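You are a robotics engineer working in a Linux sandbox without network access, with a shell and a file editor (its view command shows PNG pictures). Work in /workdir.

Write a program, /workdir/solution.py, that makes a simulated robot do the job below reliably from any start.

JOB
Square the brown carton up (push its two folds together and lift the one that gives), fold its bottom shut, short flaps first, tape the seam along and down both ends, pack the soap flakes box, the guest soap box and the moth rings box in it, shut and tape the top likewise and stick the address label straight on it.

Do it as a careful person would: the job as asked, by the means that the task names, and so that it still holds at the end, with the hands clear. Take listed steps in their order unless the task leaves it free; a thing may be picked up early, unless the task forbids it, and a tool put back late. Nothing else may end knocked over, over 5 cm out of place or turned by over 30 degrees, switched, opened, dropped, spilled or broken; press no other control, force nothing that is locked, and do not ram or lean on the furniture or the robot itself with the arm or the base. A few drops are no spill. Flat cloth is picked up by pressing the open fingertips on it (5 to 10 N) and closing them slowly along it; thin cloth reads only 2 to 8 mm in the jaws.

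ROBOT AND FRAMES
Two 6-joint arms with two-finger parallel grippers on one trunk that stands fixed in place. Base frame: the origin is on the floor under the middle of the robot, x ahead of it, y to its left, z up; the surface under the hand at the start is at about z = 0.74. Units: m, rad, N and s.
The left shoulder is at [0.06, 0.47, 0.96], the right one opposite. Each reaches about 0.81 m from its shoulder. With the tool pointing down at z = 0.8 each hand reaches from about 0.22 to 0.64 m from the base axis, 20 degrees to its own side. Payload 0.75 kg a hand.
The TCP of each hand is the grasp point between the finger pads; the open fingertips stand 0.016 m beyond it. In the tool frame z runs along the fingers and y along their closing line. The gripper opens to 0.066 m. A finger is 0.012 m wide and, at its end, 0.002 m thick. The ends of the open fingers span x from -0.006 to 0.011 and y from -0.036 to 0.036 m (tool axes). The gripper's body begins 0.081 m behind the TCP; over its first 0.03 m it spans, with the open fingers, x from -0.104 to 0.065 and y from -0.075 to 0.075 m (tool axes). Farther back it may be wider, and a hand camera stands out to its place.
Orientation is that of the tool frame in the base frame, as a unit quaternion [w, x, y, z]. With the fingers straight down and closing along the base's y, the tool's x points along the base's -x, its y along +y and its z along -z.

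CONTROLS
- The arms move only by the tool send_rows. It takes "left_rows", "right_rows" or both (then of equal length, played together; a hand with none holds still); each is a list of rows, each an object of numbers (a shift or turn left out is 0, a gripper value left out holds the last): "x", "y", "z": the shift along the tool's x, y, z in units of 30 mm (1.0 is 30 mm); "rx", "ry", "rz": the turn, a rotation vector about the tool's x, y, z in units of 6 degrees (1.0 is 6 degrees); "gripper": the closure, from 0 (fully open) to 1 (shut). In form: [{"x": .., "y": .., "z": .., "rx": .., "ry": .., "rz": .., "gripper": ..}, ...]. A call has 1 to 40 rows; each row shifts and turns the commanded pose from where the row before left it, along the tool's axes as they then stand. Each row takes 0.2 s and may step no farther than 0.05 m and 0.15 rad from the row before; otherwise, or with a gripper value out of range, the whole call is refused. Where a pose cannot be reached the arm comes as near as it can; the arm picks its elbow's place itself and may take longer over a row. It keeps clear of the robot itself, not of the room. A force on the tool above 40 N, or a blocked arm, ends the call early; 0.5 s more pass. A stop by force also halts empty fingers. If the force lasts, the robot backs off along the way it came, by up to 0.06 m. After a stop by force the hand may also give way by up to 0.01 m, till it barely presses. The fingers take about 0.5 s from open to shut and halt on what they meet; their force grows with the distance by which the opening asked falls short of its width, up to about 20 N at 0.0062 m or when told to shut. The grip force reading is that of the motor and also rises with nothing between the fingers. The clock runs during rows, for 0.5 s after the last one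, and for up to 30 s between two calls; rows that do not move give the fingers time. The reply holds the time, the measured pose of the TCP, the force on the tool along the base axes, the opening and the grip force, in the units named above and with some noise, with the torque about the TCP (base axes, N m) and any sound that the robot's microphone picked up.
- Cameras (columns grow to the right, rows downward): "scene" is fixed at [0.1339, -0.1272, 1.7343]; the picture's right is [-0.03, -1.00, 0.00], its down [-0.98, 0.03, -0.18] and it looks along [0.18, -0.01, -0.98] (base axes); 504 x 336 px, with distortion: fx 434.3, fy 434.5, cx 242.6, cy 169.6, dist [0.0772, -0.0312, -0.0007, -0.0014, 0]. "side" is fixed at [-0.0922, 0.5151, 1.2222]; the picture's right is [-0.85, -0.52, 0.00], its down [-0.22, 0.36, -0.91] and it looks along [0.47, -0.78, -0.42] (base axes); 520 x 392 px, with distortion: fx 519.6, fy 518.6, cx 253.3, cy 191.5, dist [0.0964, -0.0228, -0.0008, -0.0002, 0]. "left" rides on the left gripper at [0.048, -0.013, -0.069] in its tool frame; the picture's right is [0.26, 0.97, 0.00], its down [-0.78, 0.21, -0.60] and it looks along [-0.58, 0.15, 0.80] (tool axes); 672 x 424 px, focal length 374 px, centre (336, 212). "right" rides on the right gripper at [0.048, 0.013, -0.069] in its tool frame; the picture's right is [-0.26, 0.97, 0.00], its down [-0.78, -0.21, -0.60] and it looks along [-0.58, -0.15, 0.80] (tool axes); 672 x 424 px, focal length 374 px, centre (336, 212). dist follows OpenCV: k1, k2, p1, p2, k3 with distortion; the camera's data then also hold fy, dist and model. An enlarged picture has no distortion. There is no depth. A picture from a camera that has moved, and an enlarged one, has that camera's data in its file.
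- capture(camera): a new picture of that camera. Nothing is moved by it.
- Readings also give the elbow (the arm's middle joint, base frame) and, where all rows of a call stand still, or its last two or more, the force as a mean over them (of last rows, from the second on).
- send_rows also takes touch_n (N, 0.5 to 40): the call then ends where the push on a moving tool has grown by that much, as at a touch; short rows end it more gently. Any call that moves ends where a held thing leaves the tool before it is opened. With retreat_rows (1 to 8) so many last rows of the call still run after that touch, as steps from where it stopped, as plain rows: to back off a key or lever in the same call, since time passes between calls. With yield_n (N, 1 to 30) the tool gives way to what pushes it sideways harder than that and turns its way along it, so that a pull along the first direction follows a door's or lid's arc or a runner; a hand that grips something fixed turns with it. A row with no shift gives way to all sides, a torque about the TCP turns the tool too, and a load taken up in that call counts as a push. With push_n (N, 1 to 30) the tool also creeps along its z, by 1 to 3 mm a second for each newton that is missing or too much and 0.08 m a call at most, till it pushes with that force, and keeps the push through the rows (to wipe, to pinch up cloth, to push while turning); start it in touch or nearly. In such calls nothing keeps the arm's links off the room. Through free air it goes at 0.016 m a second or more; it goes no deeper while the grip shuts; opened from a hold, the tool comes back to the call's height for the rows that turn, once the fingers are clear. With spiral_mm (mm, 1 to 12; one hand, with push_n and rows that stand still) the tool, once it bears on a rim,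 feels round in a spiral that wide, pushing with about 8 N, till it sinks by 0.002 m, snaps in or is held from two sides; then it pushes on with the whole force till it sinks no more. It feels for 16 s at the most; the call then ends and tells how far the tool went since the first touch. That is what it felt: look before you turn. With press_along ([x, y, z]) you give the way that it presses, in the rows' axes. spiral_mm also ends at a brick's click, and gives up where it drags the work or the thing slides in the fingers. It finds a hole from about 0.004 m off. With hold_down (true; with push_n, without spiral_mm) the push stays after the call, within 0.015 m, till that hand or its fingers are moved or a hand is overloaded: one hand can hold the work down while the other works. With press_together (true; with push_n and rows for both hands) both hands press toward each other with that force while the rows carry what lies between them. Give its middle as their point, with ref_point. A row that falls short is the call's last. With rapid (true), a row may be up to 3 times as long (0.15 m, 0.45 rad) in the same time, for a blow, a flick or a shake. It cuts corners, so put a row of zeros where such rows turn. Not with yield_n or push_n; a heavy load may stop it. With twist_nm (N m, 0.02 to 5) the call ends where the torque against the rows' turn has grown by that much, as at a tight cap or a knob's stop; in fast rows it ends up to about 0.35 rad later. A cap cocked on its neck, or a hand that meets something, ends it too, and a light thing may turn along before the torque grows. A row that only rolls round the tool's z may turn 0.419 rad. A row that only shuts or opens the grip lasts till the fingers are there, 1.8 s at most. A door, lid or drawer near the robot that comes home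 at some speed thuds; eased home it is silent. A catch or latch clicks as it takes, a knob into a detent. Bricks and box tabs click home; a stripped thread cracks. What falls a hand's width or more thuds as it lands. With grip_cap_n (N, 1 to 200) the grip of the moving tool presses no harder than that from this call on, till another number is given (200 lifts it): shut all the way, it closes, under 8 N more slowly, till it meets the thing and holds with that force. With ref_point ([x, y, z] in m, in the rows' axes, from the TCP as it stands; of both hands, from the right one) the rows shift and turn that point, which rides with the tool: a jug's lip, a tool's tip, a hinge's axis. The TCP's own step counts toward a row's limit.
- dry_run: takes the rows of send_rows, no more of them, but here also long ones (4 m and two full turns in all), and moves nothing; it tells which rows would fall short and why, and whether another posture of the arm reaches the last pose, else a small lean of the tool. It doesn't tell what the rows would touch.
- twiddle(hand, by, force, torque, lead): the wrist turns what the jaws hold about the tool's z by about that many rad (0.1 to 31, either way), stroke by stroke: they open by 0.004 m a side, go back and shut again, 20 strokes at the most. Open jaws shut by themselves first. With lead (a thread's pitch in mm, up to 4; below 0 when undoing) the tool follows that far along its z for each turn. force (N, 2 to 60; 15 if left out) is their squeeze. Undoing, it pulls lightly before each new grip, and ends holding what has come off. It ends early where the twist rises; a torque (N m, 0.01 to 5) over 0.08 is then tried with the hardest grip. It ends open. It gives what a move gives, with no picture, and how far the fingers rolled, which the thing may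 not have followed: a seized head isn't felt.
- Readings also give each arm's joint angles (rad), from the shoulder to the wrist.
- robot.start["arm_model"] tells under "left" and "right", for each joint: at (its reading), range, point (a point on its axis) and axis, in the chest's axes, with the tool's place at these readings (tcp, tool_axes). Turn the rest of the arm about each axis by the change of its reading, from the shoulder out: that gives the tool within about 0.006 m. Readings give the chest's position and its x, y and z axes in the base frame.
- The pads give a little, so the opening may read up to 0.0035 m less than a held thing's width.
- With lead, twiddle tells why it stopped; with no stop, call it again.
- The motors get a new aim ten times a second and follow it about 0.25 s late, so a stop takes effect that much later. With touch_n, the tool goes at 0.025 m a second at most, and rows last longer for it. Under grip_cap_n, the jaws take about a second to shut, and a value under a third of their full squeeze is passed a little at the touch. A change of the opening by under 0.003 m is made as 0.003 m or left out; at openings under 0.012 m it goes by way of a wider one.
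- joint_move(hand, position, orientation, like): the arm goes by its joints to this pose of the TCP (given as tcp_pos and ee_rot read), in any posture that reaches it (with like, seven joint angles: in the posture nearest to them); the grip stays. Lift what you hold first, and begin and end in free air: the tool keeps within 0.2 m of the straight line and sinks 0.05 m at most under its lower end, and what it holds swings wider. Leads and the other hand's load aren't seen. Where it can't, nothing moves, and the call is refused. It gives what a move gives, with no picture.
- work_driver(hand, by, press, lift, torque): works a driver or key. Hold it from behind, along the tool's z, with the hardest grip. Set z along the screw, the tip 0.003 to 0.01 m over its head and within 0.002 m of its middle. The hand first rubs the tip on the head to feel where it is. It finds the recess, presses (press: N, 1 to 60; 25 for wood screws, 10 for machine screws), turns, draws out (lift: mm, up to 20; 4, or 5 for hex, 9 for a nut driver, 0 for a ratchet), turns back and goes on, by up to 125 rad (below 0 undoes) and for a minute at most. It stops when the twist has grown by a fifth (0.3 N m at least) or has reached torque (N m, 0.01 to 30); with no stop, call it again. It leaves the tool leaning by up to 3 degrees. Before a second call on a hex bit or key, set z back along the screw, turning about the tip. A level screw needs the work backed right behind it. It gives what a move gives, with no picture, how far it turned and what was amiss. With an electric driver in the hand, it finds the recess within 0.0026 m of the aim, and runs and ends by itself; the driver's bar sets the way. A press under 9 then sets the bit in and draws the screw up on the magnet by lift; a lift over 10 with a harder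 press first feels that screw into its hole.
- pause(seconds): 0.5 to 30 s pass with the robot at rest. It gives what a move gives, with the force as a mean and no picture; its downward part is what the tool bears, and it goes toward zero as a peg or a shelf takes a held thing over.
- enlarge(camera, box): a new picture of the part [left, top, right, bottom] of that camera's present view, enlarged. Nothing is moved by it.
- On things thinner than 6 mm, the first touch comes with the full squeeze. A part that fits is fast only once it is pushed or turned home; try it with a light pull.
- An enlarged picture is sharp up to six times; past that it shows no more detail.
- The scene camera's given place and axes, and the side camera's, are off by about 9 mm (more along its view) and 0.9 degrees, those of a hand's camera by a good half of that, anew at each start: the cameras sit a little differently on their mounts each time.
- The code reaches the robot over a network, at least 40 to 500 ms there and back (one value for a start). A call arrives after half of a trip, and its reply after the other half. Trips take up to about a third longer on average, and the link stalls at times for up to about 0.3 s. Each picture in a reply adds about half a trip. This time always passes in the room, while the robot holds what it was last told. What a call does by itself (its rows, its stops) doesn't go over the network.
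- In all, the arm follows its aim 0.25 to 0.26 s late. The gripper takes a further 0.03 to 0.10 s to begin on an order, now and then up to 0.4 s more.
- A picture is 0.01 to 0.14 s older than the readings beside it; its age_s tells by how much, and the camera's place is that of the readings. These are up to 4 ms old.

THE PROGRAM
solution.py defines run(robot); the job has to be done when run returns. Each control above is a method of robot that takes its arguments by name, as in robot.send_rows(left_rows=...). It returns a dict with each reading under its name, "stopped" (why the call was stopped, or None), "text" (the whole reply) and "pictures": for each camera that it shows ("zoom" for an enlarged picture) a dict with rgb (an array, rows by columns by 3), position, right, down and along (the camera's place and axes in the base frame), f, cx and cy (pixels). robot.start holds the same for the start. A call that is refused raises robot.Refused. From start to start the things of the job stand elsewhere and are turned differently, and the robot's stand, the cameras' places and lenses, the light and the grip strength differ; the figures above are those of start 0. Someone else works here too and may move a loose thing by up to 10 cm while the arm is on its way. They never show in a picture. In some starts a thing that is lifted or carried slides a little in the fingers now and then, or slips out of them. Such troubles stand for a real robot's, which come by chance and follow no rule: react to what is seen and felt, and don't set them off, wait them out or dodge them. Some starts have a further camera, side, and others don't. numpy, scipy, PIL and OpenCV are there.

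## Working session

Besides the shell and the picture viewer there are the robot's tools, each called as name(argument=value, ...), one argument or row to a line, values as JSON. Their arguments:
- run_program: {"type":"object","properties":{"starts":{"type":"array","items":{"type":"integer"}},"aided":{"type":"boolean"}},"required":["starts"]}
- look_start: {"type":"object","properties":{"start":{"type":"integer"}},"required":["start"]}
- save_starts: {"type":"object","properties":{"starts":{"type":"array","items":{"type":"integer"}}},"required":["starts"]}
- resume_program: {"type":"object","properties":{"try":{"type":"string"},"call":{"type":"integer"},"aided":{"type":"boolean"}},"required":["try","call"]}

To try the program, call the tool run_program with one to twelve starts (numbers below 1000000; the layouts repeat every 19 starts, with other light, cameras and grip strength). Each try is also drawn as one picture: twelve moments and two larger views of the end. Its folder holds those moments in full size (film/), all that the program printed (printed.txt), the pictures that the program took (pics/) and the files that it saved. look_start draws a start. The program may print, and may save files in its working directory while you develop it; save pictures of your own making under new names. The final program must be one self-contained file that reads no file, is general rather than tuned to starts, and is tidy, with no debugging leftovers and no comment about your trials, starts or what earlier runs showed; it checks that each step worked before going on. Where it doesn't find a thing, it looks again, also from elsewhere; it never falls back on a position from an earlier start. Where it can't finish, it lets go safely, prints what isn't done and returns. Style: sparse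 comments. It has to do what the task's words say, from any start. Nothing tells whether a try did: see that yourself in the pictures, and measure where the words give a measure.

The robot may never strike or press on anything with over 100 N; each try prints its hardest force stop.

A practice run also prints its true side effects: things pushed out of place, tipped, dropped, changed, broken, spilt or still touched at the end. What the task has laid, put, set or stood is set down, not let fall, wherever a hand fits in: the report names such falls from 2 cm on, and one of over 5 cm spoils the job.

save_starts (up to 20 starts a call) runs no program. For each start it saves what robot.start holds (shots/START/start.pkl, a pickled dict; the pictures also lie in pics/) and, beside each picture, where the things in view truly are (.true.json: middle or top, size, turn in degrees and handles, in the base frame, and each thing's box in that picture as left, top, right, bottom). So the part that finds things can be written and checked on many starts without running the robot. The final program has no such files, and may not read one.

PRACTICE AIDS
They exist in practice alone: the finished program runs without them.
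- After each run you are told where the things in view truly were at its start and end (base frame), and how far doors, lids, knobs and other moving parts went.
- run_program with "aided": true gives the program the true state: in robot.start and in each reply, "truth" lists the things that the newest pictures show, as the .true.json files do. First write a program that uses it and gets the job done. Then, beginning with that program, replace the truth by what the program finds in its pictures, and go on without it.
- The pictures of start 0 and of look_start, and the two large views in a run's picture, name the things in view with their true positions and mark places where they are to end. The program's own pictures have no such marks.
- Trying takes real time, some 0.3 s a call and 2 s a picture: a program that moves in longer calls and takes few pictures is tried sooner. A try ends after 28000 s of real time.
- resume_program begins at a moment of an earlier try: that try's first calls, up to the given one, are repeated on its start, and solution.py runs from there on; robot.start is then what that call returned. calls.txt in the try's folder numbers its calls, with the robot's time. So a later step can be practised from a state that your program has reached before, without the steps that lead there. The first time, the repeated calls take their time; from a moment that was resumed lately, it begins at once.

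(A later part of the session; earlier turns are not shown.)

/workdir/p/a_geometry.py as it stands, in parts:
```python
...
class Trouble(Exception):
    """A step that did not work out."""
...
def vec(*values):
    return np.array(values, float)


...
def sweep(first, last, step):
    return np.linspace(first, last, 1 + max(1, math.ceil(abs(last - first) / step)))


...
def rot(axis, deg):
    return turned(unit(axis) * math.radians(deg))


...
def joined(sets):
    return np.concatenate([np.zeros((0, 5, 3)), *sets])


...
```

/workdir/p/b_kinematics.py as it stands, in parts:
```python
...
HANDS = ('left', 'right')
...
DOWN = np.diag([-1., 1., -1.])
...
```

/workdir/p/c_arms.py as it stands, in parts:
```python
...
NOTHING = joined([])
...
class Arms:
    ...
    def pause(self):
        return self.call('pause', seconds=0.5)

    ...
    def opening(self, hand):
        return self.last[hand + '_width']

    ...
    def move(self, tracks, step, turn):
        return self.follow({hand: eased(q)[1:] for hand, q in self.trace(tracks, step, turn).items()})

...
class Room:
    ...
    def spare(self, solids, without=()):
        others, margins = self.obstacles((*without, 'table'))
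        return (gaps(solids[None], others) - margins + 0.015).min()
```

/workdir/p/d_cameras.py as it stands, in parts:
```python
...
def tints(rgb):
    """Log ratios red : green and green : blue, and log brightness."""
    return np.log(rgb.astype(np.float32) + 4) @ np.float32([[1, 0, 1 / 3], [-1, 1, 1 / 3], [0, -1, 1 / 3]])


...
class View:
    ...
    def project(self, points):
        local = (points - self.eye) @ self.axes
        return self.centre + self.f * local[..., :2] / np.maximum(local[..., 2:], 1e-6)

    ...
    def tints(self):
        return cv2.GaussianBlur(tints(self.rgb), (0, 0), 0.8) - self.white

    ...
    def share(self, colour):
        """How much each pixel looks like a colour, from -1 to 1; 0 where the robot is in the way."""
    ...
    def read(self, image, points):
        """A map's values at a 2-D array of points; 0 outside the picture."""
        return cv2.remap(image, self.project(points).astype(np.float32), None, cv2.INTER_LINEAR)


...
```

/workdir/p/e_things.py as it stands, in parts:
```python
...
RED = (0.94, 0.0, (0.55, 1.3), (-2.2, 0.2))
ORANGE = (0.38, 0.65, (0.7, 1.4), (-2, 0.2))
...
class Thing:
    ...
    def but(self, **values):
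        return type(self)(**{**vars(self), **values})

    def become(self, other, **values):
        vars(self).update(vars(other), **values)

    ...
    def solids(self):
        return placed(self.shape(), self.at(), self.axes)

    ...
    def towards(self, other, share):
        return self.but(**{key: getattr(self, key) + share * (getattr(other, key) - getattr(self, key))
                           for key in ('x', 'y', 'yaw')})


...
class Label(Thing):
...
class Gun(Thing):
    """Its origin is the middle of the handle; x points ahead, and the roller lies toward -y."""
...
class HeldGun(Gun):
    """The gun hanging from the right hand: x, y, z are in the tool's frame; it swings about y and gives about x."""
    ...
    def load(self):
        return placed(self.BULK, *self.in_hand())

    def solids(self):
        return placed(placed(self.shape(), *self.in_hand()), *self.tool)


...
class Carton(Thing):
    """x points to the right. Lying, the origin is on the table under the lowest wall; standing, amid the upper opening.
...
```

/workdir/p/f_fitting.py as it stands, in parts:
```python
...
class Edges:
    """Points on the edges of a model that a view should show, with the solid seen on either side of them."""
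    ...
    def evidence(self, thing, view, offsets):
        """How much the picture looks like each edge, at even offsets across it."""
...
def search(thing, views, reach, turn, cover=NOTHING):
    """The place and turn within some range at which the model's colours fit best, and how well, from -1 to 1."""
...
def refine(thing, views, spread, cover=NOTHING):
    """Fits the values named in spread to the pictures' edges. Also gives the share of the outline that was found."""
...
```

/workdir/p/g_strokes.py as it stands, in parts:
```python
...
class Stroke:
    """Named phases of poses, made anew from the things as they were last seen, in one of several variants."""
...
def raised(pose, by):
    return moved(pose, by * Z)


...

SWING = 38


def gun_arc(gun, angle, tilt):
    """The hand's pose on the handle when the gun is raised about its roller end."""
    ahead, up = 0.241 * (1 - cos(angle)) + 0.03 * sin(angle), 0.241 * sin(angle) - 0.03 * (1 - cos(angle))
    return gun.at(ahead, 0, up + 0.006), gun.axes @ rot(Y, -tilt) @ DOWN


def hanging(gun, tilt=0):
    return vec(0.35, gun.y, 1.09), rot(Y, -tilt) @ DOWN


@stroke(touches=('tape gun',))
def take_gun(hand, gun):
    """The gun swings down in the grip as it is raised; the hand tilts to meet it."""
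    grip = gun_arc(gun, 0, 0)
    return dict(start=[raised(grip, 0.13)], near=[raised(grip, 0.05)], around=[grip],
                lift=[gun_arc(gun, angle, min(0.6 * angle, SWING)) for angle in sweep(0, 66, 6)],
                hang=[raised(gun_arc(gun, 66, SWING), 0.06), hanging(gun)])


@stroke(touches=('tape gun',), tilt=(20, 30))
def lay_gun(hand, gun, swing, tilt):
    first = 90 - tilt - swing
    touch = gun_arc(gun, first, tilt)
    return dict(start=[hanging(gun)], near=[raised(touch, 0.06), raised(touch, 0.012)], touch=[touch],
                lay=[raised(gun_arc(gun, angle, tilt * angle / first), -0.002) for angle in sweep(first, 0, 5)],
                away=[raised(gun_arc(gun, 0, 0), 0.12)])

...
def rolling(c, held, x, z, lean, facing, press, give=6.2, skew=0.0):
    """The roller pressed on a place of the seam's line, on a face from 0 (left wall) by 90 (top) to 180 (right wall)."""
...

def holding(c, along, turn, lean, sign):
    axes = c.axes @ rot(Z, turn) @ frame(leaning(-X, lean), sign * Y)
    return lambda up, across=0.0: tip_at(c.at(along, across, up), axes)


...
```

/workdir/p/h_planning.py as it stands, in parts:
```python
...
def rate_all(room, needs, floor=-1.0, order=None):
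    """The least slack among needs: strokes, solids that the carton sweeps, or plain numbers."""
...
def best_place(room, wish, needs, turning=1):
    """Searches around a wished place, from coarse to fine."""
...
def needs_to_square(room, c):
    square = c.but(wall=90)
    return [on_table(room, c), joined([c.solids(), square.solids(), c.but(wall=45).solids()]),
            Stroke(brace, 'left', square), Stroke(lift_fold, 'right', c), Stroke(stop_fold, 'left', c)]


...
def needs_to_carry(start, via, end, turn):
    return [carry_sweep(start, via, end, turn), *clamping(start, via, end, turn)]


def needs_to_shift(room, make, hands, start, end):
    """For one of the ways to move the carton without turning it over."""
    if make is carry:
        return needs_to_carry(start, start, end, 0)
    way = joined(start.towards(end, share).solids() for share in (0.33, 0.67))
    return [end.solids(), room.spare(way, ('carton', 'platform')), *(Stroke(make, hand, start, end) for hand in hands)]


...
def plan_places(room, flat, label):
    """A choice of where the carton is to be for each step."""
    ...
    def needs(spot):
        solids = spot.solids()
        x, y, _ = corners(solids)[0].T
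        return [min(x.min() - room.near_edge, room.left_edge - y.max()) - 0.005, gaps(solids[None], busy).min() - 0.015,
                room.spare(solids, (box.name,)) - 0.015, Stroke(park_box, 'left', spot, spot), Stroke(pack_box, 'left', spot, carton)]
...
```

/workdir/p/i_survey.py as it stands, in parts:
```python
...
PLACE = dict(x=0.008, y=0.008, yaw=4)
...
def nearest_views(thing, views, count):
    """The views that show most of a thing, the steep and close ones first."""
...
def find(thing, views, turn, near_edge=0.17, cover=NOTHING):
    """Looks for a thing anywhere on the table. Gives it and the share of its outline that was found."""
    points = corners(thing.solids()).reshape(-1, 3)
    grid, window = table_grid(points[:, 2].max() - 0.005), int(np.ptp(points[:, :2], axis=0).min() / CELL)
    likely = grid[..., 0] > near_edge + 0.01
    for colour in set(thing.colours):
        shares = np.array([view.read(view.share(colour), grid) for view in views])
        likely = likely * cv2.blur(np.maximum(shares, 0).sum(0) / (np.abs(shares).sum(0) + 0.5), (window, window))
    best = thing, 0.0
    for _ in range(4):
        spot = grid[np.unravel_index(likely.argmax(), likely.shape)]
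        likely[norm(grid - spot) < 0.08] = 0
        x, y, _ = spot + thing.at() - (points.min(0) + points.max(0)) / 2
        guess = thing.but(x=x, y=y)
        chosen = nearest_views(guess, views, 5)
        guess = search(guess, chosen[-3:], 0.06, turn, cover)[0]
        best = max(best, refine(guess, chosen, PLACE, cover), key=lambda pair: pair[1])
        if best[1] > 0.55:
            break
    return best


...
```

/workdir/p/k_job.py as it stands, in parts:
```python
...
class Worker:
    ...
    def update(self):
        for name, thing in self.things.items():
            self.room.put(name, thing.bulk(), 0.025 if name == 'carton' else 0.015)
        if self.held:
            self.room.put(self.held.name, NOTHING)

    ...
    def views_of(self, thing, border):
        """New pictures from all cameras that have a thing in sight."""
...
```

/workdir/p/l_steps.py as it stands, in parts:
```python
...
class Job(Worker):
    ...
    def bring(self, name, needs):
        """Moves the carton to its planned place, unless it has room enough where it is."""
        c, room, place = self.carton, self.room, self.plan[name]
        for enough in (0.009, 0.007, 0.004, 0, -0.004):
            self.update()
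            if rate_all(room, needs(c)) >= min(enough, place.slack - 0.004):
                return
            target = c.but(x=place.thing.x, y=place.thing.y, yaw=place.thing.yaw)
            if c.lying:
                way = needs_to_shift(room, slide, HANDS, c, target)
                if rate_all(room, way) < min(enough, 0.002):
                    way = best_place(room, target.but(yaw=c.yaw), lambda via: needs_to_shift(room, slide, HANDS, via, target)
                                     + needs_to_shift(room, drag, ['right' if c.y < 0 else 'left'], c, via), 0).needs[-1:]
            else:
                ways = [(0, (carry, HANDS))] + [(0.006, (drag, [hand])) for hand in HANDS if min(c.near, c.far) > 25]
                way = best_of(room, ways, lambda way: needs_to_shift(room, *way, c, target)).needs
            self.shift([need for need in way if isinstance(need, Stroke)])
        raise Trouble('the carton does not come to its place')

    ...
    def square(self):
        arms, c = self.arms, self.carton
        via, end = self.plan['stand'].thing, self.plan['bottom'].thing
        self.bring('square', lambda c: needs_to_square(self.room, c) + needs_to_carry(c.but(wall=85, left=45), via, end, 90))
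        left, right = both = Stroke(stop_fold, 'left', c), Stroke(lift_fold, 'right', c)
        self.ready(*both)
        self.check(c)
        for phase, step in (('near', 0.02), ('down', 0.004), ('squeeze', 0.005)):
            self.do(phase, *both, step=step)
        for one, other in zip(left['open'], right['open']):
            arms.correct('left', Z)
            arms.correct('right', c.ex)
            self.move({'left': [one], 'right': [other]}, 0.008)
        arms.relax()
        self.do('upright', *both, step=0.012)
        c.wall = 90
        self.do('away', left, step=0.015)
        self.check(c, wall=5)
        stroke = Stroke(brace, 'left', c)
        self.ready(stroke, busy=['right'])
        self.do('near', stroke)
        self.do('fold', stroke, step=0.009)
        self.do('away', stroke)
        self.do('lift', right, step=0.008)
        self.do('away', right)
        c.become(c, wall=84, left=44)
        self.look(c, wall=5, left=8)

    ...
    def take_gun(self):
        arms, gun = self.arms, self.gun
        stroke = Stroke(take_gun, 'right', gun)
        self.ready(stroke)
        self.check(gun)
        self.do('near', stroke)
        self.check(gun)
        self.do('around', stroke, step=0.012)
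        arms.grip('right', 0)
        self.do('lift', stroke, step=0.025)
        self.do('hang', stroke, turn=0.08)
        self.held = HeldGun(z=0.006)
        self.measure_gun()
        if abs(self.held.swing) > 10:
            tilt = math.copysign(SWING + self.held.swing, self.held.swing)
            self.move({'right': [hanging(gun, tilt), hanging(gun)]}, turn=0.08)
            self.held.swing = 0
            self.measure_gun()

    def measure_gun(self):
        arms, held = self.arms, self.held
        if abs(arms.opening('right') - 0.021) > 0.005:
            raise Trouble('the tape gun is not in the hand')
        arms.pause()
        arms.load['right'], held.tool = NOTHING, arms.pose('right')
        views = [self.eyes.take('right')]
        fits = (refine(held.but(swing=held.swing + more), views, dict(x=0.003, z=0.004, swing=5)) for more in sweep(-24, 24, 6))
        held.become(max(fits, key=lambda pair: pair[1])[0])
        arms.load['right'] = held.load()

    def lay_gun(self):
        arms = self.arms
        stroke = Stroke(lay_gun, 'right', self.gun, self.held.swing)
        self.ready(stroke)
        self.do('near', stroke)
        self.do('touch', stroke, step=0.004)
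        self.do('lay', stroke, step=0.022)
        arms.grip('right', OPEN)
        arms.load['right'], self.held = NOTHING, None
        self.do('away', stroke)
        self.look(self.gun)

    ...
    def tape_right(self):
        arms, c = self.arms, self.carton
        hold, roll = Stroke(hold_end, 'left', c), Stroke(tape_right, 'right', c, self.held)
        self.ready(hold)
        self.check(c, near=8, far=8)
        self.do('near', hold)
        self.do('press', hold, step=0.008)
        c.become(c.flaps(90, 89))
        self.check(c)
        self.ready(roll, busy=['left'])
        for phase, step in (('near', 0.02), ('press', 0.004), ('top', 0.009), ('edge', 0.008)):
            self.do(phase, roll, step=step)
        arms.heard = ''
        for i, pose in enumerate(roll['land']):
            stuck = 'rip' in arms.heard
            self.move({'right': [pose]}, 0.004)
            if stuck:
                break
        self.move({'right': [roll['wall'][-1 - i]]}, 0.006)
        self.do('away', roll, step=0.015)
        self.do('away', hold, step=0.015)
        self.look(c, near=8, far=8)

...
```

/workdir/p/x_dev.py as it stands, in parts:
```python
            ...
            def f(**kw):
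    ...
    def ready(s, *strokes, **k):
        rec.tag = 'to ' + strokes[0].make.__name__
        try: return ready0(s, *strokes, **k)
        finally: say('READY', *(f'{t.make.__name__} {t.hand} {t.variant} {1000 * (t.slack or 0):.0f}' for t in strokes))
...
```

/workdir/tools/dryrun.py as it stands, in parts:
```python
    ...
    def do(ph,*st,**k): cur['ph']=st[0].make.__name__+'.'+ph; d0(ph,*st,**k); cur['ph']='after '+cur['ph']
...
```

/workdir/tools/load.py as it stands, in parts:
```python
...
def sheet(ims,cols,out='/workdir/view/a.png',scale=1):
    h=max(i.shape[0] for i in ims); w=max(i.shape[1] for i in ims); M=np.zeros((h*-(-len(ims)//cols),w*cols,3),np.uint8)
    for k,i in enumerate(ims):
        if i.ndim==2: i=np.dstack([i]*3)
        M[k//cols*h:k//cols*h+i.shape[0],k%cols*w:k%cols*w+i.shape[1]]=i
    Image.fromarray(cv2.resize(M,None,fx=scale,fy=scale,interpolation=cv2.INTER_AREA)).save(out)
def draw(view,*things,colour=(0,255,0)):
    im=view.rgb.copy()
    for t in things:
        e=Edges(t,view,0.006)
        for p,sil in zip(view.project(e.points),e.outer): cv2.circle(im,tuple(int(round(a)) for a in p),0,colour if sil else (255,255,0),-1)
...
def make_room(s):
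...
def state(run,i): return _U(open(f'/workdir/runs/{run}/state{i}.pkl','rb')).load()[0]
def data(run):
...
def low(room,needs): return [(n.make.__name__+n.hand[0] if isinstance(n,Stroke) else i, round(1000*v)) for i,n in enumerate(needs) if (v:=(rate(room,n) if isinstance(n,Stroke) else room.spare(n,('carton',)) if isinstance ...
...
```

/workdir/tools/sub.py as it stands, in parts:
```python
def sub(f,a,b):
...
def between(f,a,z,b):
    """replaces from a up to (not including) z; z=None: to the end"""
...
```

View /workdir/view/a.png

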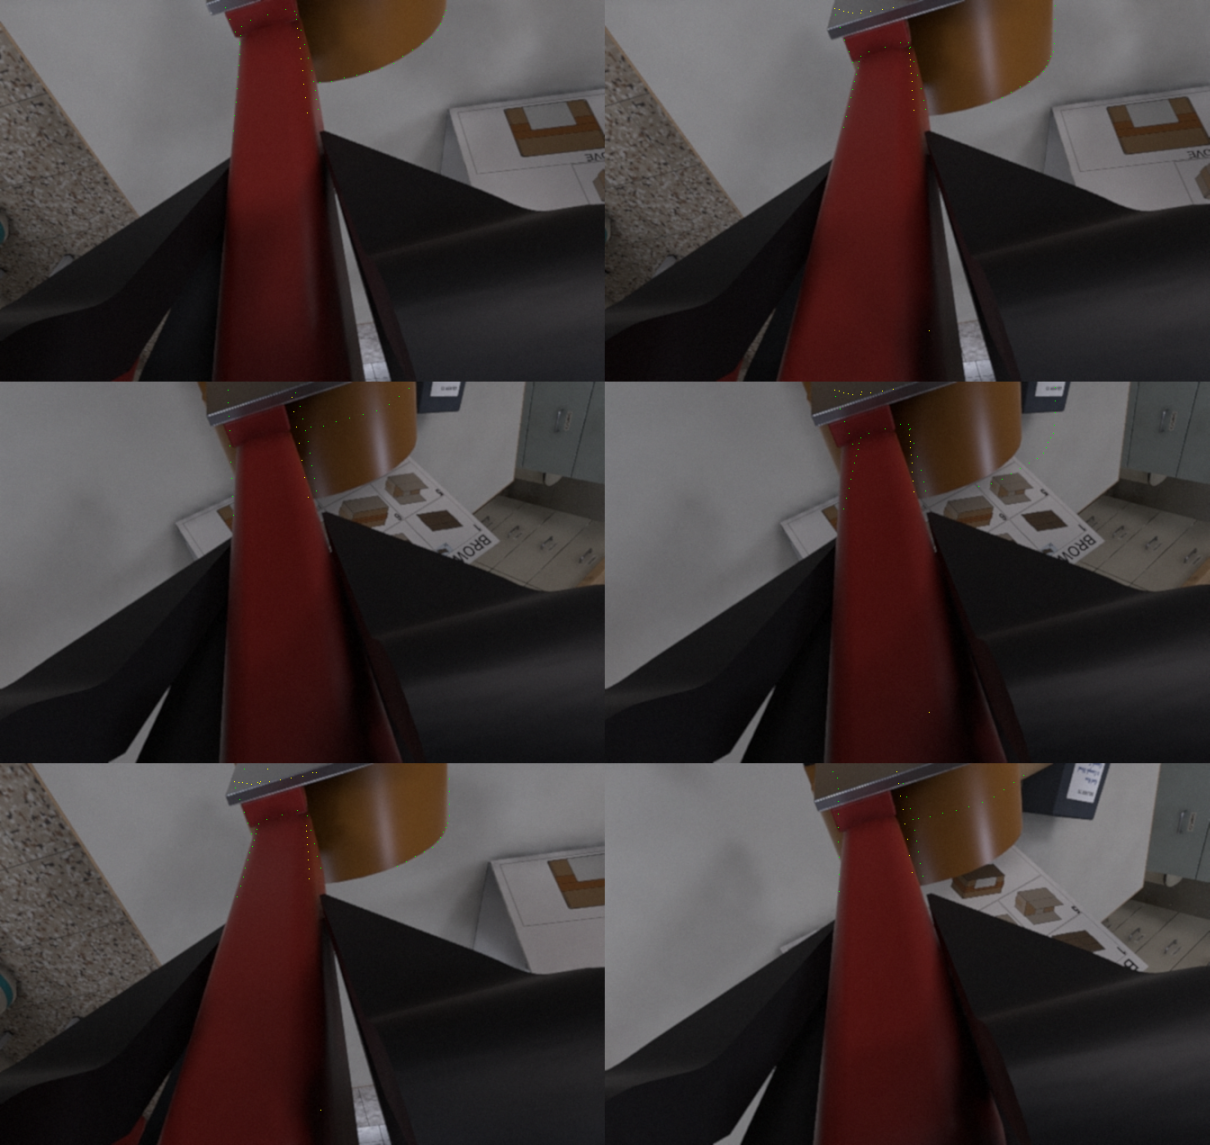

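```bash
cd /workdir && cat p/d_cameras.py | sed -n 1,125p; sed -n '/^class Eyes/,$p' p/d_cameras.py
```

```text
# ---------------------------------------------------------------- cameras and their calibration

MOUNT = {hand: (vec(0.0478, SIDE[hand] * 0.0126, -0.0695),
                frame(vec(-0.5768, -SIDE[hand] * 0.1528, 0.8025), vec(-0.7757, -SIDE[hand] * 0.2055, -0.5967)))
         for hand in HANDS}


def looking(hand, eye, target, across):
    """The tool pose that aims a hand's camera; across is roughly the picture's downward."""
    shift, axes = MOUNT[hand]
    R = frame(target - eye, across) @ axes.T
    return eye - R @ shift, R


def camera_pose(name, given, fix):
    """Given are a hand's read joints or a fixed camera's stated pose; fix holds the calibrated errors."""
    if name in HANDS:
        p, R = forward(name, given + fix[6:])
        return p + R @ (MOUNT[name][0] + fix[:3]), R @ turned(fix[3:6]) @ MOUNT[name][1]
    return given[0] + fix[:3], turned(fix[3:6]) @ given[1]


def tints(rgb):
    """Log ratios red : green and green : blue, and log brightness."""
    return np.log(rgb.astype(np.float32) + 4) @ np.float32([[1, 0, 1 / 3], [-1, 1, 1 / 3], [0, -1, 1 / 3]])


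def table_tint(views):
    values = np.concatenate([tints(view.rgb[::6, ::6]).reshape(-1, 3) for view in views])
    return np.median(values[(np.abs(values[:, :2]).max(1) < 0.25) & (values[:, 2] > np.percentile(values[:, 2], 55))], 0)


class View:
    """An undistorted picture with its camera's pose and the robot's shape at that moment."""

    def __init__(self, name, picture, given, fix, robot_shape, white):
        self.name, self.given, self.robot_shape, self.white, self.maps = name, given, robot_shape, white, {}
        self.rgb, self.f, self.centre = picture['rgb'], picture['f'], vec(picture['cx'], picture['cy']) - 0.5
        self.size = vec(*self.rgb.shape[1::-1])
        self.eye, self.axes = camera_pose(name, given, fix)

    def project(self, points):
        local = (points - self.eye) @ self.axes
        return self.centre + self.f * local[..., :2] / np.maximum(local[..., 2:], 1e-6)

    def rays(self, pixels):
        return unit(np.insert((pixels - self.centre) / self.f, 2, 1, axis=-1) @ self.axes.T)

    def at_height(self, pixels, z):
        rays = self.rays(pixels)
        return self.eye + rays * (z - self.eye[2]) / rays[..., 2:]

    def inside(self, pixels, border=2):
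        return ((pixels > border) & (pixels < self.size - 1 - border)).all(-1)

    def tints(self):
        return cv2.GaussianBlur(tints(self.rgb), (0, 0), 0.8) - self.white

    def covered(self):
        mask = np.zeros(self.rgb.shape[:2], np.uint8)
        for points in corners(grown(self.robot_shape, 0.003)):
            depth = (points - self.eye) @ self.axes[:, 2]
            if depth.min() > 0.005:
                cv2.fillConvexPoly(mask, cv2.convexHull(self.project(points).astype(np.int32)), 1)
        return mask > 0

    def share(self, colour):
        """How much each pixel looks like a colour, from -1 to 1; 0 where the robot is in the way."""
        if colour not in self.maps:
            hue, (weakest, strongest), (darkest, lightest) = np.float32(colour[:2]), colour[2], colour[3]
            tint, light = self.tints[..., :2], self.tints[..., 2]
            strength = np.clip(tint @ hue / (hue @ hue), weakest, strongest)[..., None]
            off = norm(tint - strength * hue) / (0.045 + 0.12 * norm(hue) * strength[..., 0])
            off += np.abs(light - np.clip(light, darkest, lightest)) / 0.08
            self.maps[colour] = np.where(self.covered, 0, 2 * np.exp(-0.5 * off ** 2) - 1).astype(np.float32)
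        return self.maps[colour]

    def read(self, image, points):
        """A map's values at a 2-D array of points; 0 outside the picture."""
        return cv2.remap(image, self.project(points).astype(np.float32), None, cv2.INTER_LINEAR)


def features(view):
    grey = cv2.cvtColor(view.rgb, cv2.COLOR_RGB2GRAY)
    found, codes = cv2.SIFT_create(1200, contrastThreshold=0.02).detectAndCompute(grey, None)
    if len(found) < 12:
        return np.zeros((0, 2)), np.zeros((0, 128), np.float32)
    return np.array([point.pt for point in found]) - 0.25, np.sqrt(codes / (codes.sum(1, keepdims=True) + 1e-6))


def matches(one, two, found_one, found_two):
    """Index pairs of features that two views share, on or above the table."""
    base = two.eye - one.eye
    if min(len(found_one[0]), len(found_two[0])) < 12 or norm(base) < 0.02:
        return []
    alike = found_one[1] @ found_two[1].T
    a, b = np.arange(len(alike)), alike.argmax(1)
    mutual, best = alike.argmax(0)[b] == a, alike[a, b]
    alike[a, b] = 0
    keep = mutual & (1 - best < 0.64 * (1 - alike.max(1)))
    a, b = a[keep], b[keep]
    u, v = one.rays(found_one[0][a]), two.rays(found_two[0][b])
    uv = (u * v).sum(1)
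    s, t = (u @ base - uv * (v @ base)) / (1 - uv ** 2 + 1e-9), (uv * (u @ base) - v @ base) / (1 - uv ** 2 + 1e-9)
    P, Q = one.eye + s[:, None] * u, two.eye + t[:, None] * v
    keep = (np.minimum(s, t) > 0.12) & (norm(P - Q) < 0.1 * np.minimum(s, t) + 0.02) & (abs(P[:, 2] - 0.85) < 0.22)
    a, b = a[keep], b[keep]
    if len(a) < 12:
        return []
    _, good = cv2.findEssentialMat((found_one[0][a] - one.centre) / one.f, (found_two[0][b] - two.centre) / two.f,
                                   np.eye(3), cv2.RANSAC, 0.999, 1 / 374)
    return [] if good is None or good.sum() < 12 else zip(a[good[:, 0] > 0], b[good[:, 0] > 0])


def feature_tracks(views):
    """Rows of (view, point, column, row), and a first guess of each point."""
    found, parent = [features(view) for view in views], {}

    def root(key):
        while parent.setdefault(key, key) != key:
            key = parent[key]
        return key

class Eyes:
    """Takes pictures and hands them out as calibrated views."""

    def __init__(self, arms):
        self.arms = arms
        pictures = arms.robot.start['pictures']
        self.fixed = {name: {key: value for key, value in picture.items() if key != 'rgb'} | {'shape': picture['rgb'].shape}
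                      for name, picture in pictures.items() if name in ('scene', 'side')}
        self.fix = {name: np.zeros(12 if name in HANDS else 6) for name in (*HANDS, *self.fixed)}
        self.white = dict.fromkeys(self.fix)

    def stated(self, name):
        data = self.fixed[name]
        return np.array(data['position']), frame(np.array(data['along']), np.array(data['down']))

    def take(self, name, box=None):
        arms = self.arms
        if box is None:
            picture = arms.robot.capture(camera=name)['pictures'][name]
        else:
            picture = arms.robot.enlarge(camera=name, box=[int(round(side)) for side in box])['pictures']['zoom']
        given = arms.read_joints(name) if name in HANDS else self.stated(name)
        return View(name, picture, given, self.fix[name], joined(arms.shape(hand) for hand in HANDS), self.white[name])

    def quarters(self, name):
        height, width = self.fixed[name]['shape'][:2]
        return [self.take(name, vec(u, v, u + 0.54, v + 0.54) * [width, height, width, height])
                for u in (0, 0.46) for v in (0, 0.46)]

    def around(self, name, points):
        """A fixed camera's picture, enlarged on some points; None if they are out of its sight."""
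        data = self.fixed[name]
        eye, axes = camera_pose(name, self.stated(name), self.fix[name])
        local = (np.reshape(points, (-1, 3)) - eye) @ axes
        size = vec(*data['shape'][1::-1])
        pixels = data['f'] * local[:, :2] / local[:, 2:] + [data['cx'], data['cy']]
        low, high = np.maximum(pixels.min(0), 0), np.minimum(pixels.max(0), size)
        if local[:, 2].min() < 0.05 or (high - low).min() < 8:
            return None
        extent = size * np.clip(1.06 * ((high - low) / size).max(), 1 / 6, 0.98)
        corner = np.clip((low + high - extent) / 2, 0, size - extent)
        return self.take(name, [*corner, *(corner + extent)])
```

```bash
cd /workdir && cat > /tmp/t.py <<'E'
exec(open('/workdir/tools/load.py').read())
D=data('074_start0'); ims=[]
for i in (29,33):
    n,tag,before,after,fit,truth,shots=D['looks'][i]
    v=D['view'](shots[0])
    ims+= [np.dstack([(v.share(RED)*127+128),(v.share(ORANGE)*127+128),v.covered*255]).astype(np.uint8)]
    print(v.white, v.tints[100,290], v.tints[50,400], v.tints[100,100])
D=data('074_start9')
for i in (34,35):
    n,tag,before,after,fit,truth,shots=D['looks'][i]
    v=D['view'](shots[0]); ims.append(draw(v,after))
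sheet(ims,2,scale=0.8)
E
OMP_NUM_THREADS=1 python /tmp/t.py | tail
```

```text
[ 0.017 -0.017  4.828] [ 0.967  0.065 -0.994] [ 0.387  0.63  -0.875] [-0.01  -0.003  0.075]
[ 0.017 -0.017  4.828] [ 1.234  0.096 -1.37 ] [ 0.382  0.482 -0.987] [-0.016  0.001 -0.059]
```

View /workdir/view/a.png

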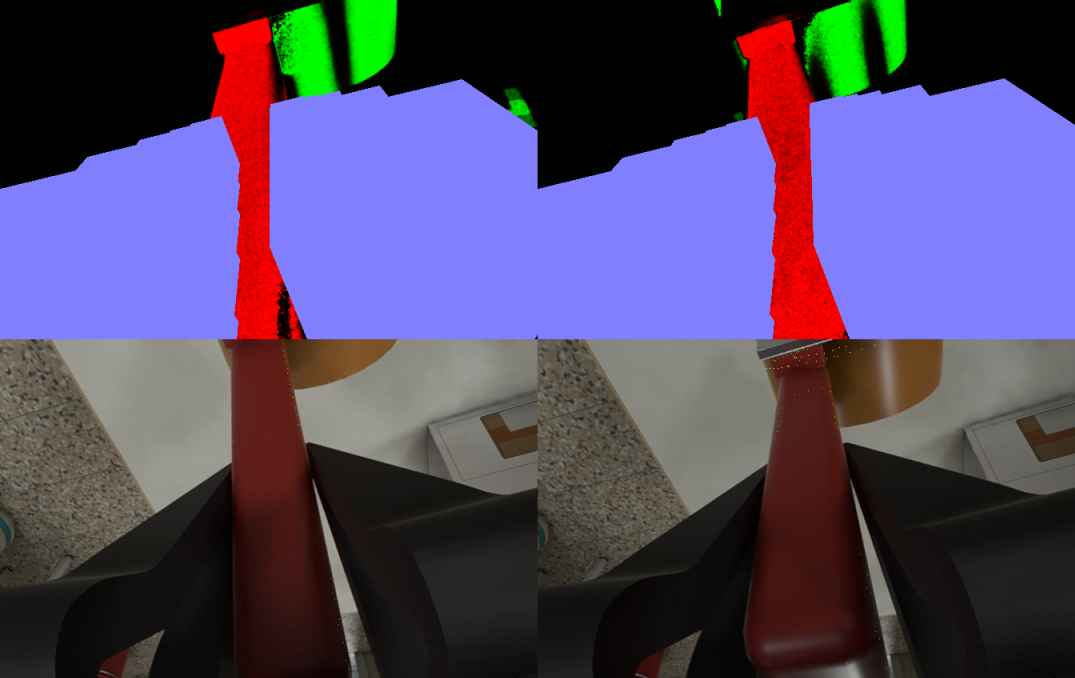

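```bash
cd /workdir && cat > /tmp/t.py <<'E'
exec(open('/workdir/tools/load.py').read())
D=data('074_start0')
n,tag,before,after,fit,truth,shots=D['looks'][28]
v=D['view'](shots[0]); e=Edges(after,v); off=np.linspace(-.004,.004,25); ev=e.evidence(after,v,off)
for p,o,s,r in zip(v.project(e.points),e.outer,e.sides,ev):
    if o: print(p.round(),s,r.max().round(2),(off[r.argmax()]*1000).round(1), end=' | ')
print()
D=data('074_start6'); n0=[i for i,s in enumerate(D['shots']) if s[0]<=D['looks'][0][0]-5]
V=[D['view'](i) for i in n0 if D['shots'][i][1]!='side']; print(len(V))
import time; t=time.time()
g,sh=find(Gun(),V,45); print(g.x,g.y,g.yaw,sh,time.time()-t)
ch=nearest_views(g,V,5)
sheet([draw(v,g) for v in ch],3,scale=0.7)
g2,s=search(g,ch[-3:],0.03,60); print(g2.x,g2.y,g2.yaw,s, refine(g2,ch,PLACE)[1])
E
OMP_NUM_THREADS=1 python /tmp/t.py | tail
```

```text
[259. 142.] [-1  0] 0.94 0.0 | [261. 114.] [-1  0] 0.98 0.0 | [263.  90.] [-1  0] 0.95 0.3 | [265.  69.] [-1  0] 0.97 0.3 | [266.  50.] [-1  0] 0.97 0.3 | [268.  33.] [3 0] 0.09 -3.3 | [328.  15.] [0 2] 0.54 1.3 | [351. 110.] [ 0 -1] 0.23 -2.3 | [349.  93.] [ 0 -1] 0.47 0.7 | [283.  20.] [2 0] 0.09 -4.0 | [312.  12.] [2 0] 0.57 -3.3 | [331.  22.] [2 0] 0.12 -1.0 | [338.  49.] [2 0] 0.09 -1.3 | [345.  74.] [2 0] 0.08 -1.0 | [372.  89.] [ 1 -1] 0.84 0.0 | [396.  83.] [ 1 -1] 0.97 0.3 | [419.  76.] [ 1 -1] 0.83 0.0 | [351.  91.] [ 2 -1] 0.2 -3.3 | [253.  15.] [ 3 -1] 0.09 1.0 | [262.  36.] [ 3 -1] 0.09 1.0 | [253.  15.] [ 3 -1] 0.09 1.0 | [262.  36.] [ 3 -1] 0.09 1.0 | [492.  18.] [-1  5] 0.44 0.3 | [487.  31.] [-1  5] 0.7 1.0 | [476.  43.] [-1  6] 0.89 0.7 | [458.  55.] [-1  6] 0.96 0.0 | [440.  67.] [-1  6] 0.94 0.3 | 
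27
0.2851002085643393 -0.48342675879640046 0.9753963814598083 0.9146341463414634 0.8903145790100098
0.285952971751804 -0.4828404109259656 0.02045750969128579 0.624610741841505 0.907859078590786
```

View /workdir/view/a.png

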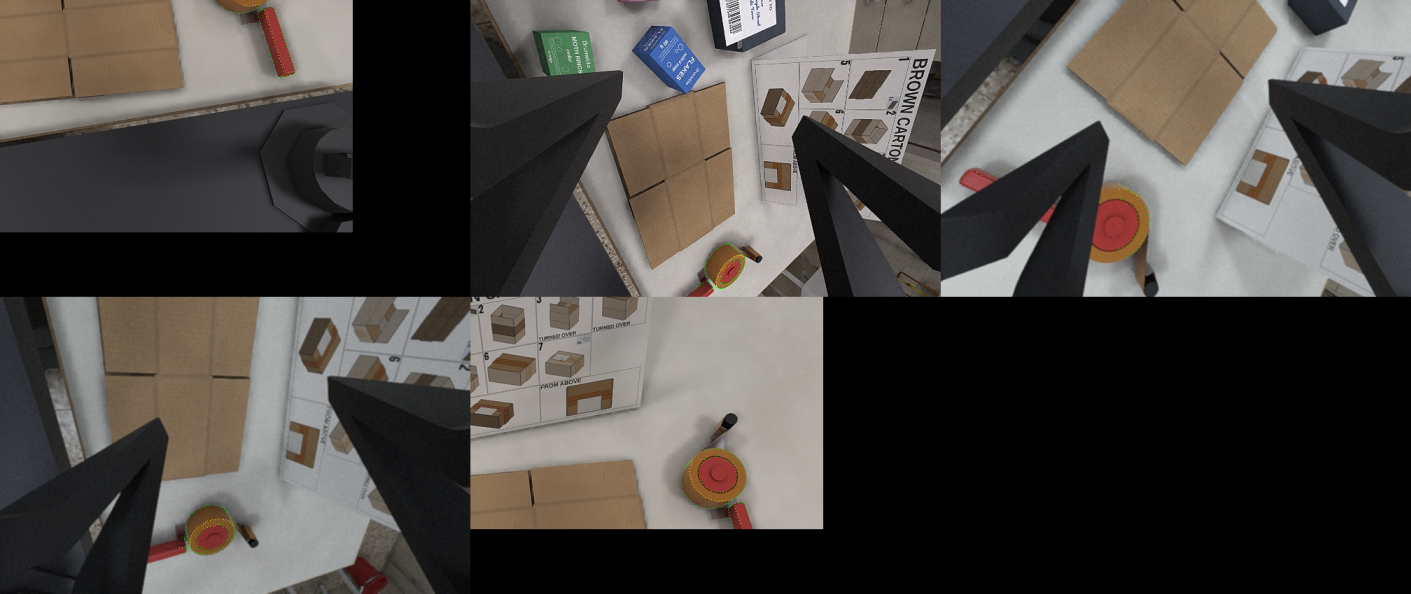

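```bash
cd /workdir && cat > /tmp/t.py <<'E'
exec(open('/workdir/tools/load.py').read())
for i in range(1,6):
    j=state('074_start6',i); g=j.gun; print(i,g.x,g.y,g.yaw)
D=data('074_start6'); n1=int(open('/workdir/runs/074_start6/log.txt').read().split(' STEP 1 ')[0].split('\n')[-1]); n0=[i for i,s in enumerate(D['shots']) if s[0]<=n1]
V=[D['view'](i) for i in n0 if D['shots'][i][1]!='side']; print(len(V),n1)
g,sh=find(Gun(),V,45); print(g.x,g.y,g.yaw,sh)
print([ (l[0],l[5].get('red tape gun',{}).get('centre'),l[5].get('red tape gun',{}).get('yaw'),l[5].get('red tape gun',{}).get('call')) for l in D['looks'][::3]])
E
OMP_NUM_THREADS=1 python /tmp/t.py | tail; cat runs/074_start6/printed.txt | tail -5; ls runs/074_start6
```

```text
1 0.33274767580743597 -0.5555546354124555 40.75925815437331
2 0.33274767580743597 -0.5555546354124555 40.75925815437331
3 0.33274767580743597 -0.5555546354124555 40.75925815437331
4 0.33274767580743597 -0.5555546354124555 40.75925815437331
5 0.33274767580743597 -0.5555546354124555 40.75925815437331
28 86
0.33260109209832545 -0.5560122804543048 40.78918156671061 0.75177304964539
[(90, [0.376, -0.464, 0.769], 2.0, 90), (112, [0.376, -0.464, 0.769], 2.0, 108), (134, [0.376, -0.464, 0.769], 2.0, 134), (158, [0.376, -0.464, 0.769], 2.0, 158), (186, [0.376, -0.464, 0.769], 2.0, 174), (217, [0.376, -0.464, 0.769], 2.0, 174), (243, [0.376, -0.464, 0.769], 2.0, 174), (279, [0.376, -0.464, 0.769], 2.0, 174), (304, [0.376, -0.464, 0.769], 2.0, 304)]
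5 take the tape gun for the bottom: Trouble('the tape gun has moved') | call 309 real 538
calls.txt
data.pkl
film
film.png
log.txt
pics
printed.txt
solution.py
state0.pkl
state1.pkl
state2.pkl
state3.pkl
state4.pkl
state5.pkl
```

```bash
cd /workdir && cat tools/sub.py tools/dryrun.py; cat tools/dry.py | head -80; OMP_NUM_THREADS=1 python tools/dryrun.py 5 2>&1 | tail -20 | cut -c1-220
```

```text
def sub(f,a,b):
    f='/workdir/p/'+f if '/' not in f else f
    s=open(f).read(); assert s.count(a)==1,(f,s.count(a),a); open(f,'w').write(s.replace(a,b))
def between(f,a,z,b):
    """replaces from a up to (not including) z; z=None: to the end"""
    f='/workdir/p/'+f if '/' not in f else f
    s=open(f).read(); assert s.count(a)==1,(f,s.count(a),a); i=s.index(a); j=len(s) if z is None else s.index(z,i+1); open(f,'w').write(s[:i]+b+s[j:])
exec(open('/workdir/tools/load.py').read())
exec(open('/workdir/tools/dry.py').read(),D:={})
for s in map(int,sys.argv[1:]):
    things,leaflet,edges,fix=load_things(s); r=D['Fake'](globals(),s); job=Job(r); A=job.arms
    job.calibrate=lambda: (job.room.put('unseen',NOTHING),job.rest(*HANDS)); survey=lambda *a: (things,leaflet,edges)
    job.look=lambda t,**k: job.update() or 0
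    def mg(): A.load['right']=job.held.load()
    job.measure_gun=mg; cur={}; low={}
    h0=job.handle
    def handle(st,t): cur['w']=st.things[0].size[0]; h0(st,t); cur.pop('w')
    job.handle=handle; A.opening=lambda h: max(r.w[h],cur.get('w',0) if h=='left' else 0)
    d0=job.do
    def do(ph,*st,**k): cur['ph']=st[0].make.__name__+'.'+ph; d0(ph,*st,**k); cur['ph']='after '+cur['ph']
    job.do=do
    def hook():
        a,b=(arm_shape(h,r.q[h],A.tool_shape(h)) for h in HANDS); g=gaps(a[None],b).min(); k=cur.get('ph'); low[k]=min(low.get(k,1),g)
    r.hook=hook; t=time.time()
    for what,step,*args in job.steps():
        try: step(*args)
        except Trouble as e: print(s,'TROUBLE',what,e,cur); break
    print(s,'clock',round(r.clock),'calls',r.calls,'cpu',round(time.time()-t),'hand gaps',{k:round(v*1000) for k,v in low.items() if v<0.028})
# ideal robot for offline runs
import pickle,glob,json,sys,time,traceback,numpy as np
class Fake:
    class Refused(Exception): pass
    def __init__(s,G,start,off=None):
        s.G=G; S=pickle.load(open(f'/workdir/shots/{start}/start.pkl','rb')); s.S=S; s.clock=0; s.calls=0
        s.q={h:np.delete(S[h+'_joint angles'],2) for h in G['HANDS']}; s.c={h:G['forward'](h,s.q[h]) for h in s.q}; s.w={h:.066 for h in s.q}; s.hook=None
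        s.start={**s.reply(),'pictures':S['pictures']}
    def reply(s):
        G=s.G; r={'text':'','stopped':None,'clock':s.clock}; s.calls+=1
        for h in s.q:
            p,R=G['forward'](h,s.q[h]); x,y,z,w=G['Rotation'].from_matrix(R).as_quat()
            r.update({h+'_tcp_pos':p,h+'_ee_rot':[w,x,y,z],h+'_joint angles':list(np.insert(s.q[h],2,0)),h+'_wrist_force':[0,0,0],h+'_mean force':[0,0,0],h+'_moment':[0,0,0],h+'_width':s.w[h],h+'_grasp_force':0})
        return r
    def send_rows(s,left_rows=(),right_rows=(),**kw):
        G=s.G; n=max(len(left_rows),len(right_rows)); assert 0<n<=40; s.clock+=0.2*n+0.5
        for i in range(n):
            for h,rows in(('left',left_rows),('right',right_rows)):
                if rows:
                    r=rows[i]; p,R=s.c[h]; d=np.array([r['x'],r['y'],r['z']])*.03; w=np.radians(6*np.array([r['rx'],r['ry'],r['rz']])); assert np.linalg.norm(d)<.05 and np.linalg.norm(w)<.15
                    s.c[h]=p+R@d,R@G['turned'](w); q=G['nearest_posture'](h,[s.c[h]],s.q[h]); assert q is not None,'reach'; s.q[h]=q[0]-G['sag'](q[0])
                    if 'gripper' in r: s.w[h]=.066*(1-r['gripper'])
            if s.hook: s.hook()
        return s.reply()
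    def joint_move(s,hand,position,orientation,like):
        G=s.G; w,x,y,z=orientation; s.c[hand]=np.array(position),G['Rotation'].from_quat([x,y,z,w]).as_matrix(); q=np.delete(like,2); s.q[hand]=q-G['sag'](q); s.clock+=2
        if s.hook: s.hook()
        return s.reply()
    def pause(s,seconds): s.clock+=seconds; return s.reply()
    def capture(s,camera): s.calls+=1; return {'text':'','pictures':s.S['pictures']}
    def enlarge(s,camera,box): s.calls+=1; return {'text':'','pictures':{'zoom':s.S['pictures'][camera]}}
5 TROUBLE square the carton up the carton does not come to its place {'ph': 'after drag.away'}
5 clock 122 calls 68 cpu 5 hand gaps {}
```

```bash
cd /workdir && cat > /tmp/t.py <<'E'
exec(open('/workdir/tools/load.py').read())
room,T=make_room(5); c=T['carton']; f=T['label feeder']; label=Label(x=f.x,y=f.y,z=f.z,yaw=f.yaw)
print('edge',room.near_edge,[(n,round(t.x,3),round(t.y,3),round(t.yaw)) for n,t in T.items()])
plan=plan_places(room,c,label)
for k,v in plan.items(): print(k,round(v.thing.x,3),round(v.thing.y,3),round(v.thing.yaw),round(v.slack*1000))
p=plan['square'].thing; target=c.but(x=p.x,y=p.y,yaw=p.yaw)
print(low(room,needs_to_shift(room,slide,HANDS,c,target)))
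b=best_place(room, target.but(yaw=c.yaw), lambda via: needs_to_shift(room, slide, HANDS, via, target)+needs_to_shift(room, drag, ['right'], c, via), 0)
print(b.thing.x,b.thing.y,b.slack,low(room,b.needs))
v=b.thing
print(low(room,needs_to_shift(room,slide,HANDS,v,target)))
via,end=plan['stand'].thing,plan['bottom'].thing
for cc in (v,target): print(low(room,needs_to_square(room, cc) + needs_to_carry(cc.but(wall=85, left=45), via, end, 90)))
E
OMP_NUM_THREADS=1 python /tmp/t.py | tail -20
```

```text
edge 0.18000000000000008 [('carton', np.float64(0.288), np.float64(-0.076), -77), ('label feeder', np.float64(0.484), np.float64(0.164), -85), ('tape gun', np.float64(0.346), np.float64(-0.503), 2), ('soap flakes box', np.float64(0.321), np.float64(0.107), -73), ('guest soap box', np.float64(0.327), np.float64(0.197), 68), ('moth rings box', np.float64(0.226), np.float64(0.177), -15)]
bottom 0.335 -0.02 -90 14
square 0.326 -0.03 -90 13
stand 0.34 -0.025 -90 11
top 0.326 -0.017 -90 10
bottom tape 0.354 -0.145 -90 14
turn over 0.34 -0.1 -90 12
top tape 0.354 -0.11 -90 13
label 0.33 -0.11 -90 14
[(1, 10), ('slidel', 9)]
0.31599999999999995 -0.11100000000000002 -0.01294025755154097 [(1, -4), (4, -13), (5, -6)]
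[(1, -4)]
[(1, -13), ('bracel', -7), ('stop_foldl', 8), (5, -13), ('carryr', 8)]
[]
```

```bash
cd /workdir && sed 's/    for what,step,\*args in job.steps():/    job.clear=0\n    for what,step,*args in job.steps()[:2]:/' tools/dryrun.py > /tmp/t.py && cat >> /tmp/t.py <<'E'
exec(open('/workdir/tools/load.py').read().split("def low")[1].split("\n")[0].join(["def low",""]))
room=job.room; c=job.carton; job.update(); p=job.plan['square'].thing; target=c.but(x=p.x,y=p.y,yaw=p.yaw)
print([(n,round(t.x,3),round(t.y,3),round(t.yaw)) for n,t in job.things.items()], p.x,p.y,p.yaw, A.offset)
print(low(room,needs_to_shift(room,slide,HANDS,c,target)))
E
OMP_NUM_THREADS=1 python /tmp/t.py 5 | tail -20
```

```text
5 clock 80 calls 43 cpu 3 hand gaps {}
[('carton', np.float64(0.288), np.float64(-0.076), -77), ('label feeder', np.float64(0.484), np.float64(0.164), -85), ('tape gun', np.float64(0.346), np.float64(-0.503), 2), ('soap flakes box', np.float64(0.445), np.float64(0.313), 0), ('guest soap box', np.float64(0.295), np.float64(0.407), -90), ('moth rings box', np.float64(0.395), np.float64(0.431), -90)] 0.32599999999999996 -0.030000000000000013 -90.0 {'left': array([0., 0., 0., 0., 0., 0.]), 'right': array([0., 0., 0., 0., 0., 0.])}
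[(1, 10), ('slidel', 0)]
```

```bash
cd /workdir && cat > /tmp/e.py <<'E'
exec(open('/workdir/tools/sub.py').read())
sub('h_planning.py',"""    way = joined(start.towards(end, share).solids() for share in (0.33, 0.67))
    return [end.solids(), room.spare(way, ('carton', 'platform')), *(Stroke(make, hand, start, end) for hand in hands)]""",
"""    way = joined(start.towards(end, share).solids() for share in (0.33, 0.67, 1))
    return [room.spare(way, ('carton', 'platform')), *(Stroke(make, hand, start, end) for hand in hands)]""")
sub('l_steps.py',"""                if rate_all(room, way) < min(enough, 0.002):
                    way = best_place(room, target.but(yaw=c.yaw), lambda via: needs_to_shift(room, slide, HANDS, via, target)
                                     + needs_to_shift(room, drag, ['right' if c.y < 0 else 'left'], c, via), 0).needs[-1:]
""","""                if rate_all(room, way) < 0.002:
                    detour = best_place(room, target.but(yaw=c.yaw), lambda via: needs_to_shift(room, slide, HANDS, via, target)
                                        + needs_to_shift(room, drag, ['right' if c.y < 0 else 'left'], c, via), 0)
                    way = detour.needs[-1:] if detour.slack > rate_all(room, way) + 0.003 else way
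""")
# gun
sub('i_survey.py',"""        chosen = nearest_views(guess, views, 5)
        guess = search(guess, chosen[-3:], 0.06, turn, cover)[0]
        best = max(best, refine(guess, chosen, PLACE, cover), key=lambda pair: pair[1])
""","""        for reach, count in ((0.06, 3), (0.03, 8)):
            chosen = nearest_views(guess, views, count)
            guess = search(guess, chosen, reach, turn, cover)[0]
        best = max(best, refine(guess, chosen[-5:], PLACE, cover), key=lambda pair: pair[1])
""")
between('g_strokes.py',"SWING = 38\n","def gun_arc","")
between('g_strokes.py',"def hanging(gun, tilt=0):","@stroke(touches=('tape gun',), tilt","""def hanging(gun, tilt=0):
    return vec(0.35, gun.y, 1.09), rot(Y, -tilt) @ DOWN


@stroke(touches=('tape gun',))
def take_gun(hand, gun):
    \"\"\"The gun swings down in the grip as it is raised; the hand tilts to meet it.\"\"\"
    grip = gun_arc(gun, 0, 0)
    return dict(start=[raised(grip, 0.13)], near=[raised(grip, 0.05)], around=[grip],
                lift=[gun_arc(gun, angle, min(0.6 * angle, 38)) for angle in sweep(0, 66, 6)],
                hang=[raised(gun_arc(gun, 66, 38), 0.06), hanging(gun, -24), hanging(gun)])


@stroke(0.02, touches=('tape gun',))
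def align_gun(hand, gun, held):
    \"\"\"Tilting lets the gun's weight turn it back in line with the fingers.\"\"\"
    return dict(start=[hanging(gun)], tilt=[hanging(gun, math.copysign(26, held.swing)), hanging(gun)])


""")
sub('g_strokes.py',"""def holding(c, along""","""@stroke(0.02, touches=('tape gun',))
def show_gun(hand, c, held):
    return dict(start=[rolling(c, held, 0.1, 0.1, 45, 90, 0, 0)])


def holding(c, along""")
between('l_steps.py',"        self.held = HeldGun(z=0.006)\n","    def lay_gun","""        self.held = HeldGun(z=0.006)
        arms.load['right'] = self.held.load()

    def measure_gun(self):
        \"\"\"Finds how the gun sits in the hand, which the scene camera sees while it leans.\"\"\"
        arms, held = self.arms, self.held
        self.ready(Stroke(show_gun, 'right', self.carton, held))
        arms.pause()
        if abs(arms.opening('right') - 0.021) > 0.005:
            raise Trouble('the tape gun is not in the hand')
        arms.load['right'], held.tool = NOTHING, arms.pose('right')
        views = self.views_of(held, 0.07)
        guess, share = max((refine(held.but(swing=swing, give=-5), views, dict(x=0.002, z=0.005, swing=4, give=2))
                            for swing in sweep(-32, 32, 4)), key=lambda pair: pair[1])
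        held.become(guess, give=0)
        arms.load['right'] = held.load()

    def steady_gun(self):
        self.measure_gun()
        if abs(self.held.swing) > 12:
            stroke = Stroke(align_gun, 'right', self.gun, self.held)
            self.ready(stroke)
            self.do('tilt', stroke, turn=0.08)
            self.held.swing = 0
            self.measure_gun()

""")
sub('l_steps.py',"""        arms = self.arms
        stroke = Stroke(lay_gun, 'right', self.gun, self.held.swing)
""","""        arms = self.arms
        self.steady_gun()
        stroke = Stroke(lay_gun, 'right', self.gun, self.held.swing)
""")
sub('l_steps.py',"""        arms, c = self.arms, self.carton
        hold, roll = Stroke(hold_end""","""        arms, c = self.arms, self.carton
        self.steady_gun()
        hold, roll = Stroke(hold_end""")
sub('l_steps.py',"""        self.measure_gun()
        hold, roll = Stroke(hold_edge""","""        self.steady_gun()
        hold, roll = Stroke(hold_edge""")
sub('l_steps.py',"""        arms.heard = ''
        for i, pose in enumerate(roll['land']):
            stuck = 'rip' in arms.heard
            self.move({'right': [pose]}, 0.004)
            if stuck:
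                break
""","""        arms.heard, opening = '', arms.opening('right')
        for i, pose in enumerate(roll['land']):
            stuck = 'rip' in arms.heard
            self.move({'right': [pose]}, 0.004)
            if stuck or arms.opening('right') > opening + 0.0006:
                break
""")
E
python /tmp/e.py && sed -i 's/    def mg(): A.load/    def mg(): job.ready(Stroke(show_gun,"right",job.carton,job.held)); A.load/' tools/dryrun.py && (OMP_NUM_THREADS=1 python tools/dryrun.py 5 0 2>&1 | tail -4 | cut -c1-220 &
cat > /tmp/t.py <<'E'
exec(open('/workdir/tools/load.py').read())
D=data('074_start6'); n0=[i for i,s in enumerate(D['shots']) if s[0]<=86]
V=[D['view'](i) for i in n0 if D['shots'][i][1]!='side']; t=time.time()
g,sh=find(Gun(),V,45); print(g.x,g.y,g.yaw,sh,time.time()-t)
t=time.time(); g,sh=find(Carton(yaw=-90),V,45); print(g.x,g.y,g.yaw,sh,time.time()-t)
E
OMP_NUM_THREADS=1 python /tmp/t.py | tail; wait)
```

```text
0.33598715226628734 -0.5579905863792074 42.49706077675267 0.7458100558659218 1.3117032051086426
0.37271757406089767 -0.05602371637004067 -94.0203157159426 0.974903474903475 1.1613366603851318
5 clock 947 calls 388 cpu 9 hand gaps {'span_shorts.span': 15, 'hold_short.away': 20, 'hold_long.fold': 16, 'span_shorts.away': 23, 'push_long.fold': 23, 'hold_long.away': 23, 'tape_right.near': 18, 'tape_right.press': 2
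0 clock 924 calls 380 cpu 9 hand gaps {'span_shorts.span': 15, 'hold_short.away': 20, 'hold_long.fold': 16, 'span_shorts.away': 23, 'push_long.fold': 23, 'hold_long.away': 23, 'tape_right.near': 18, 'tape_right.press': 2
```

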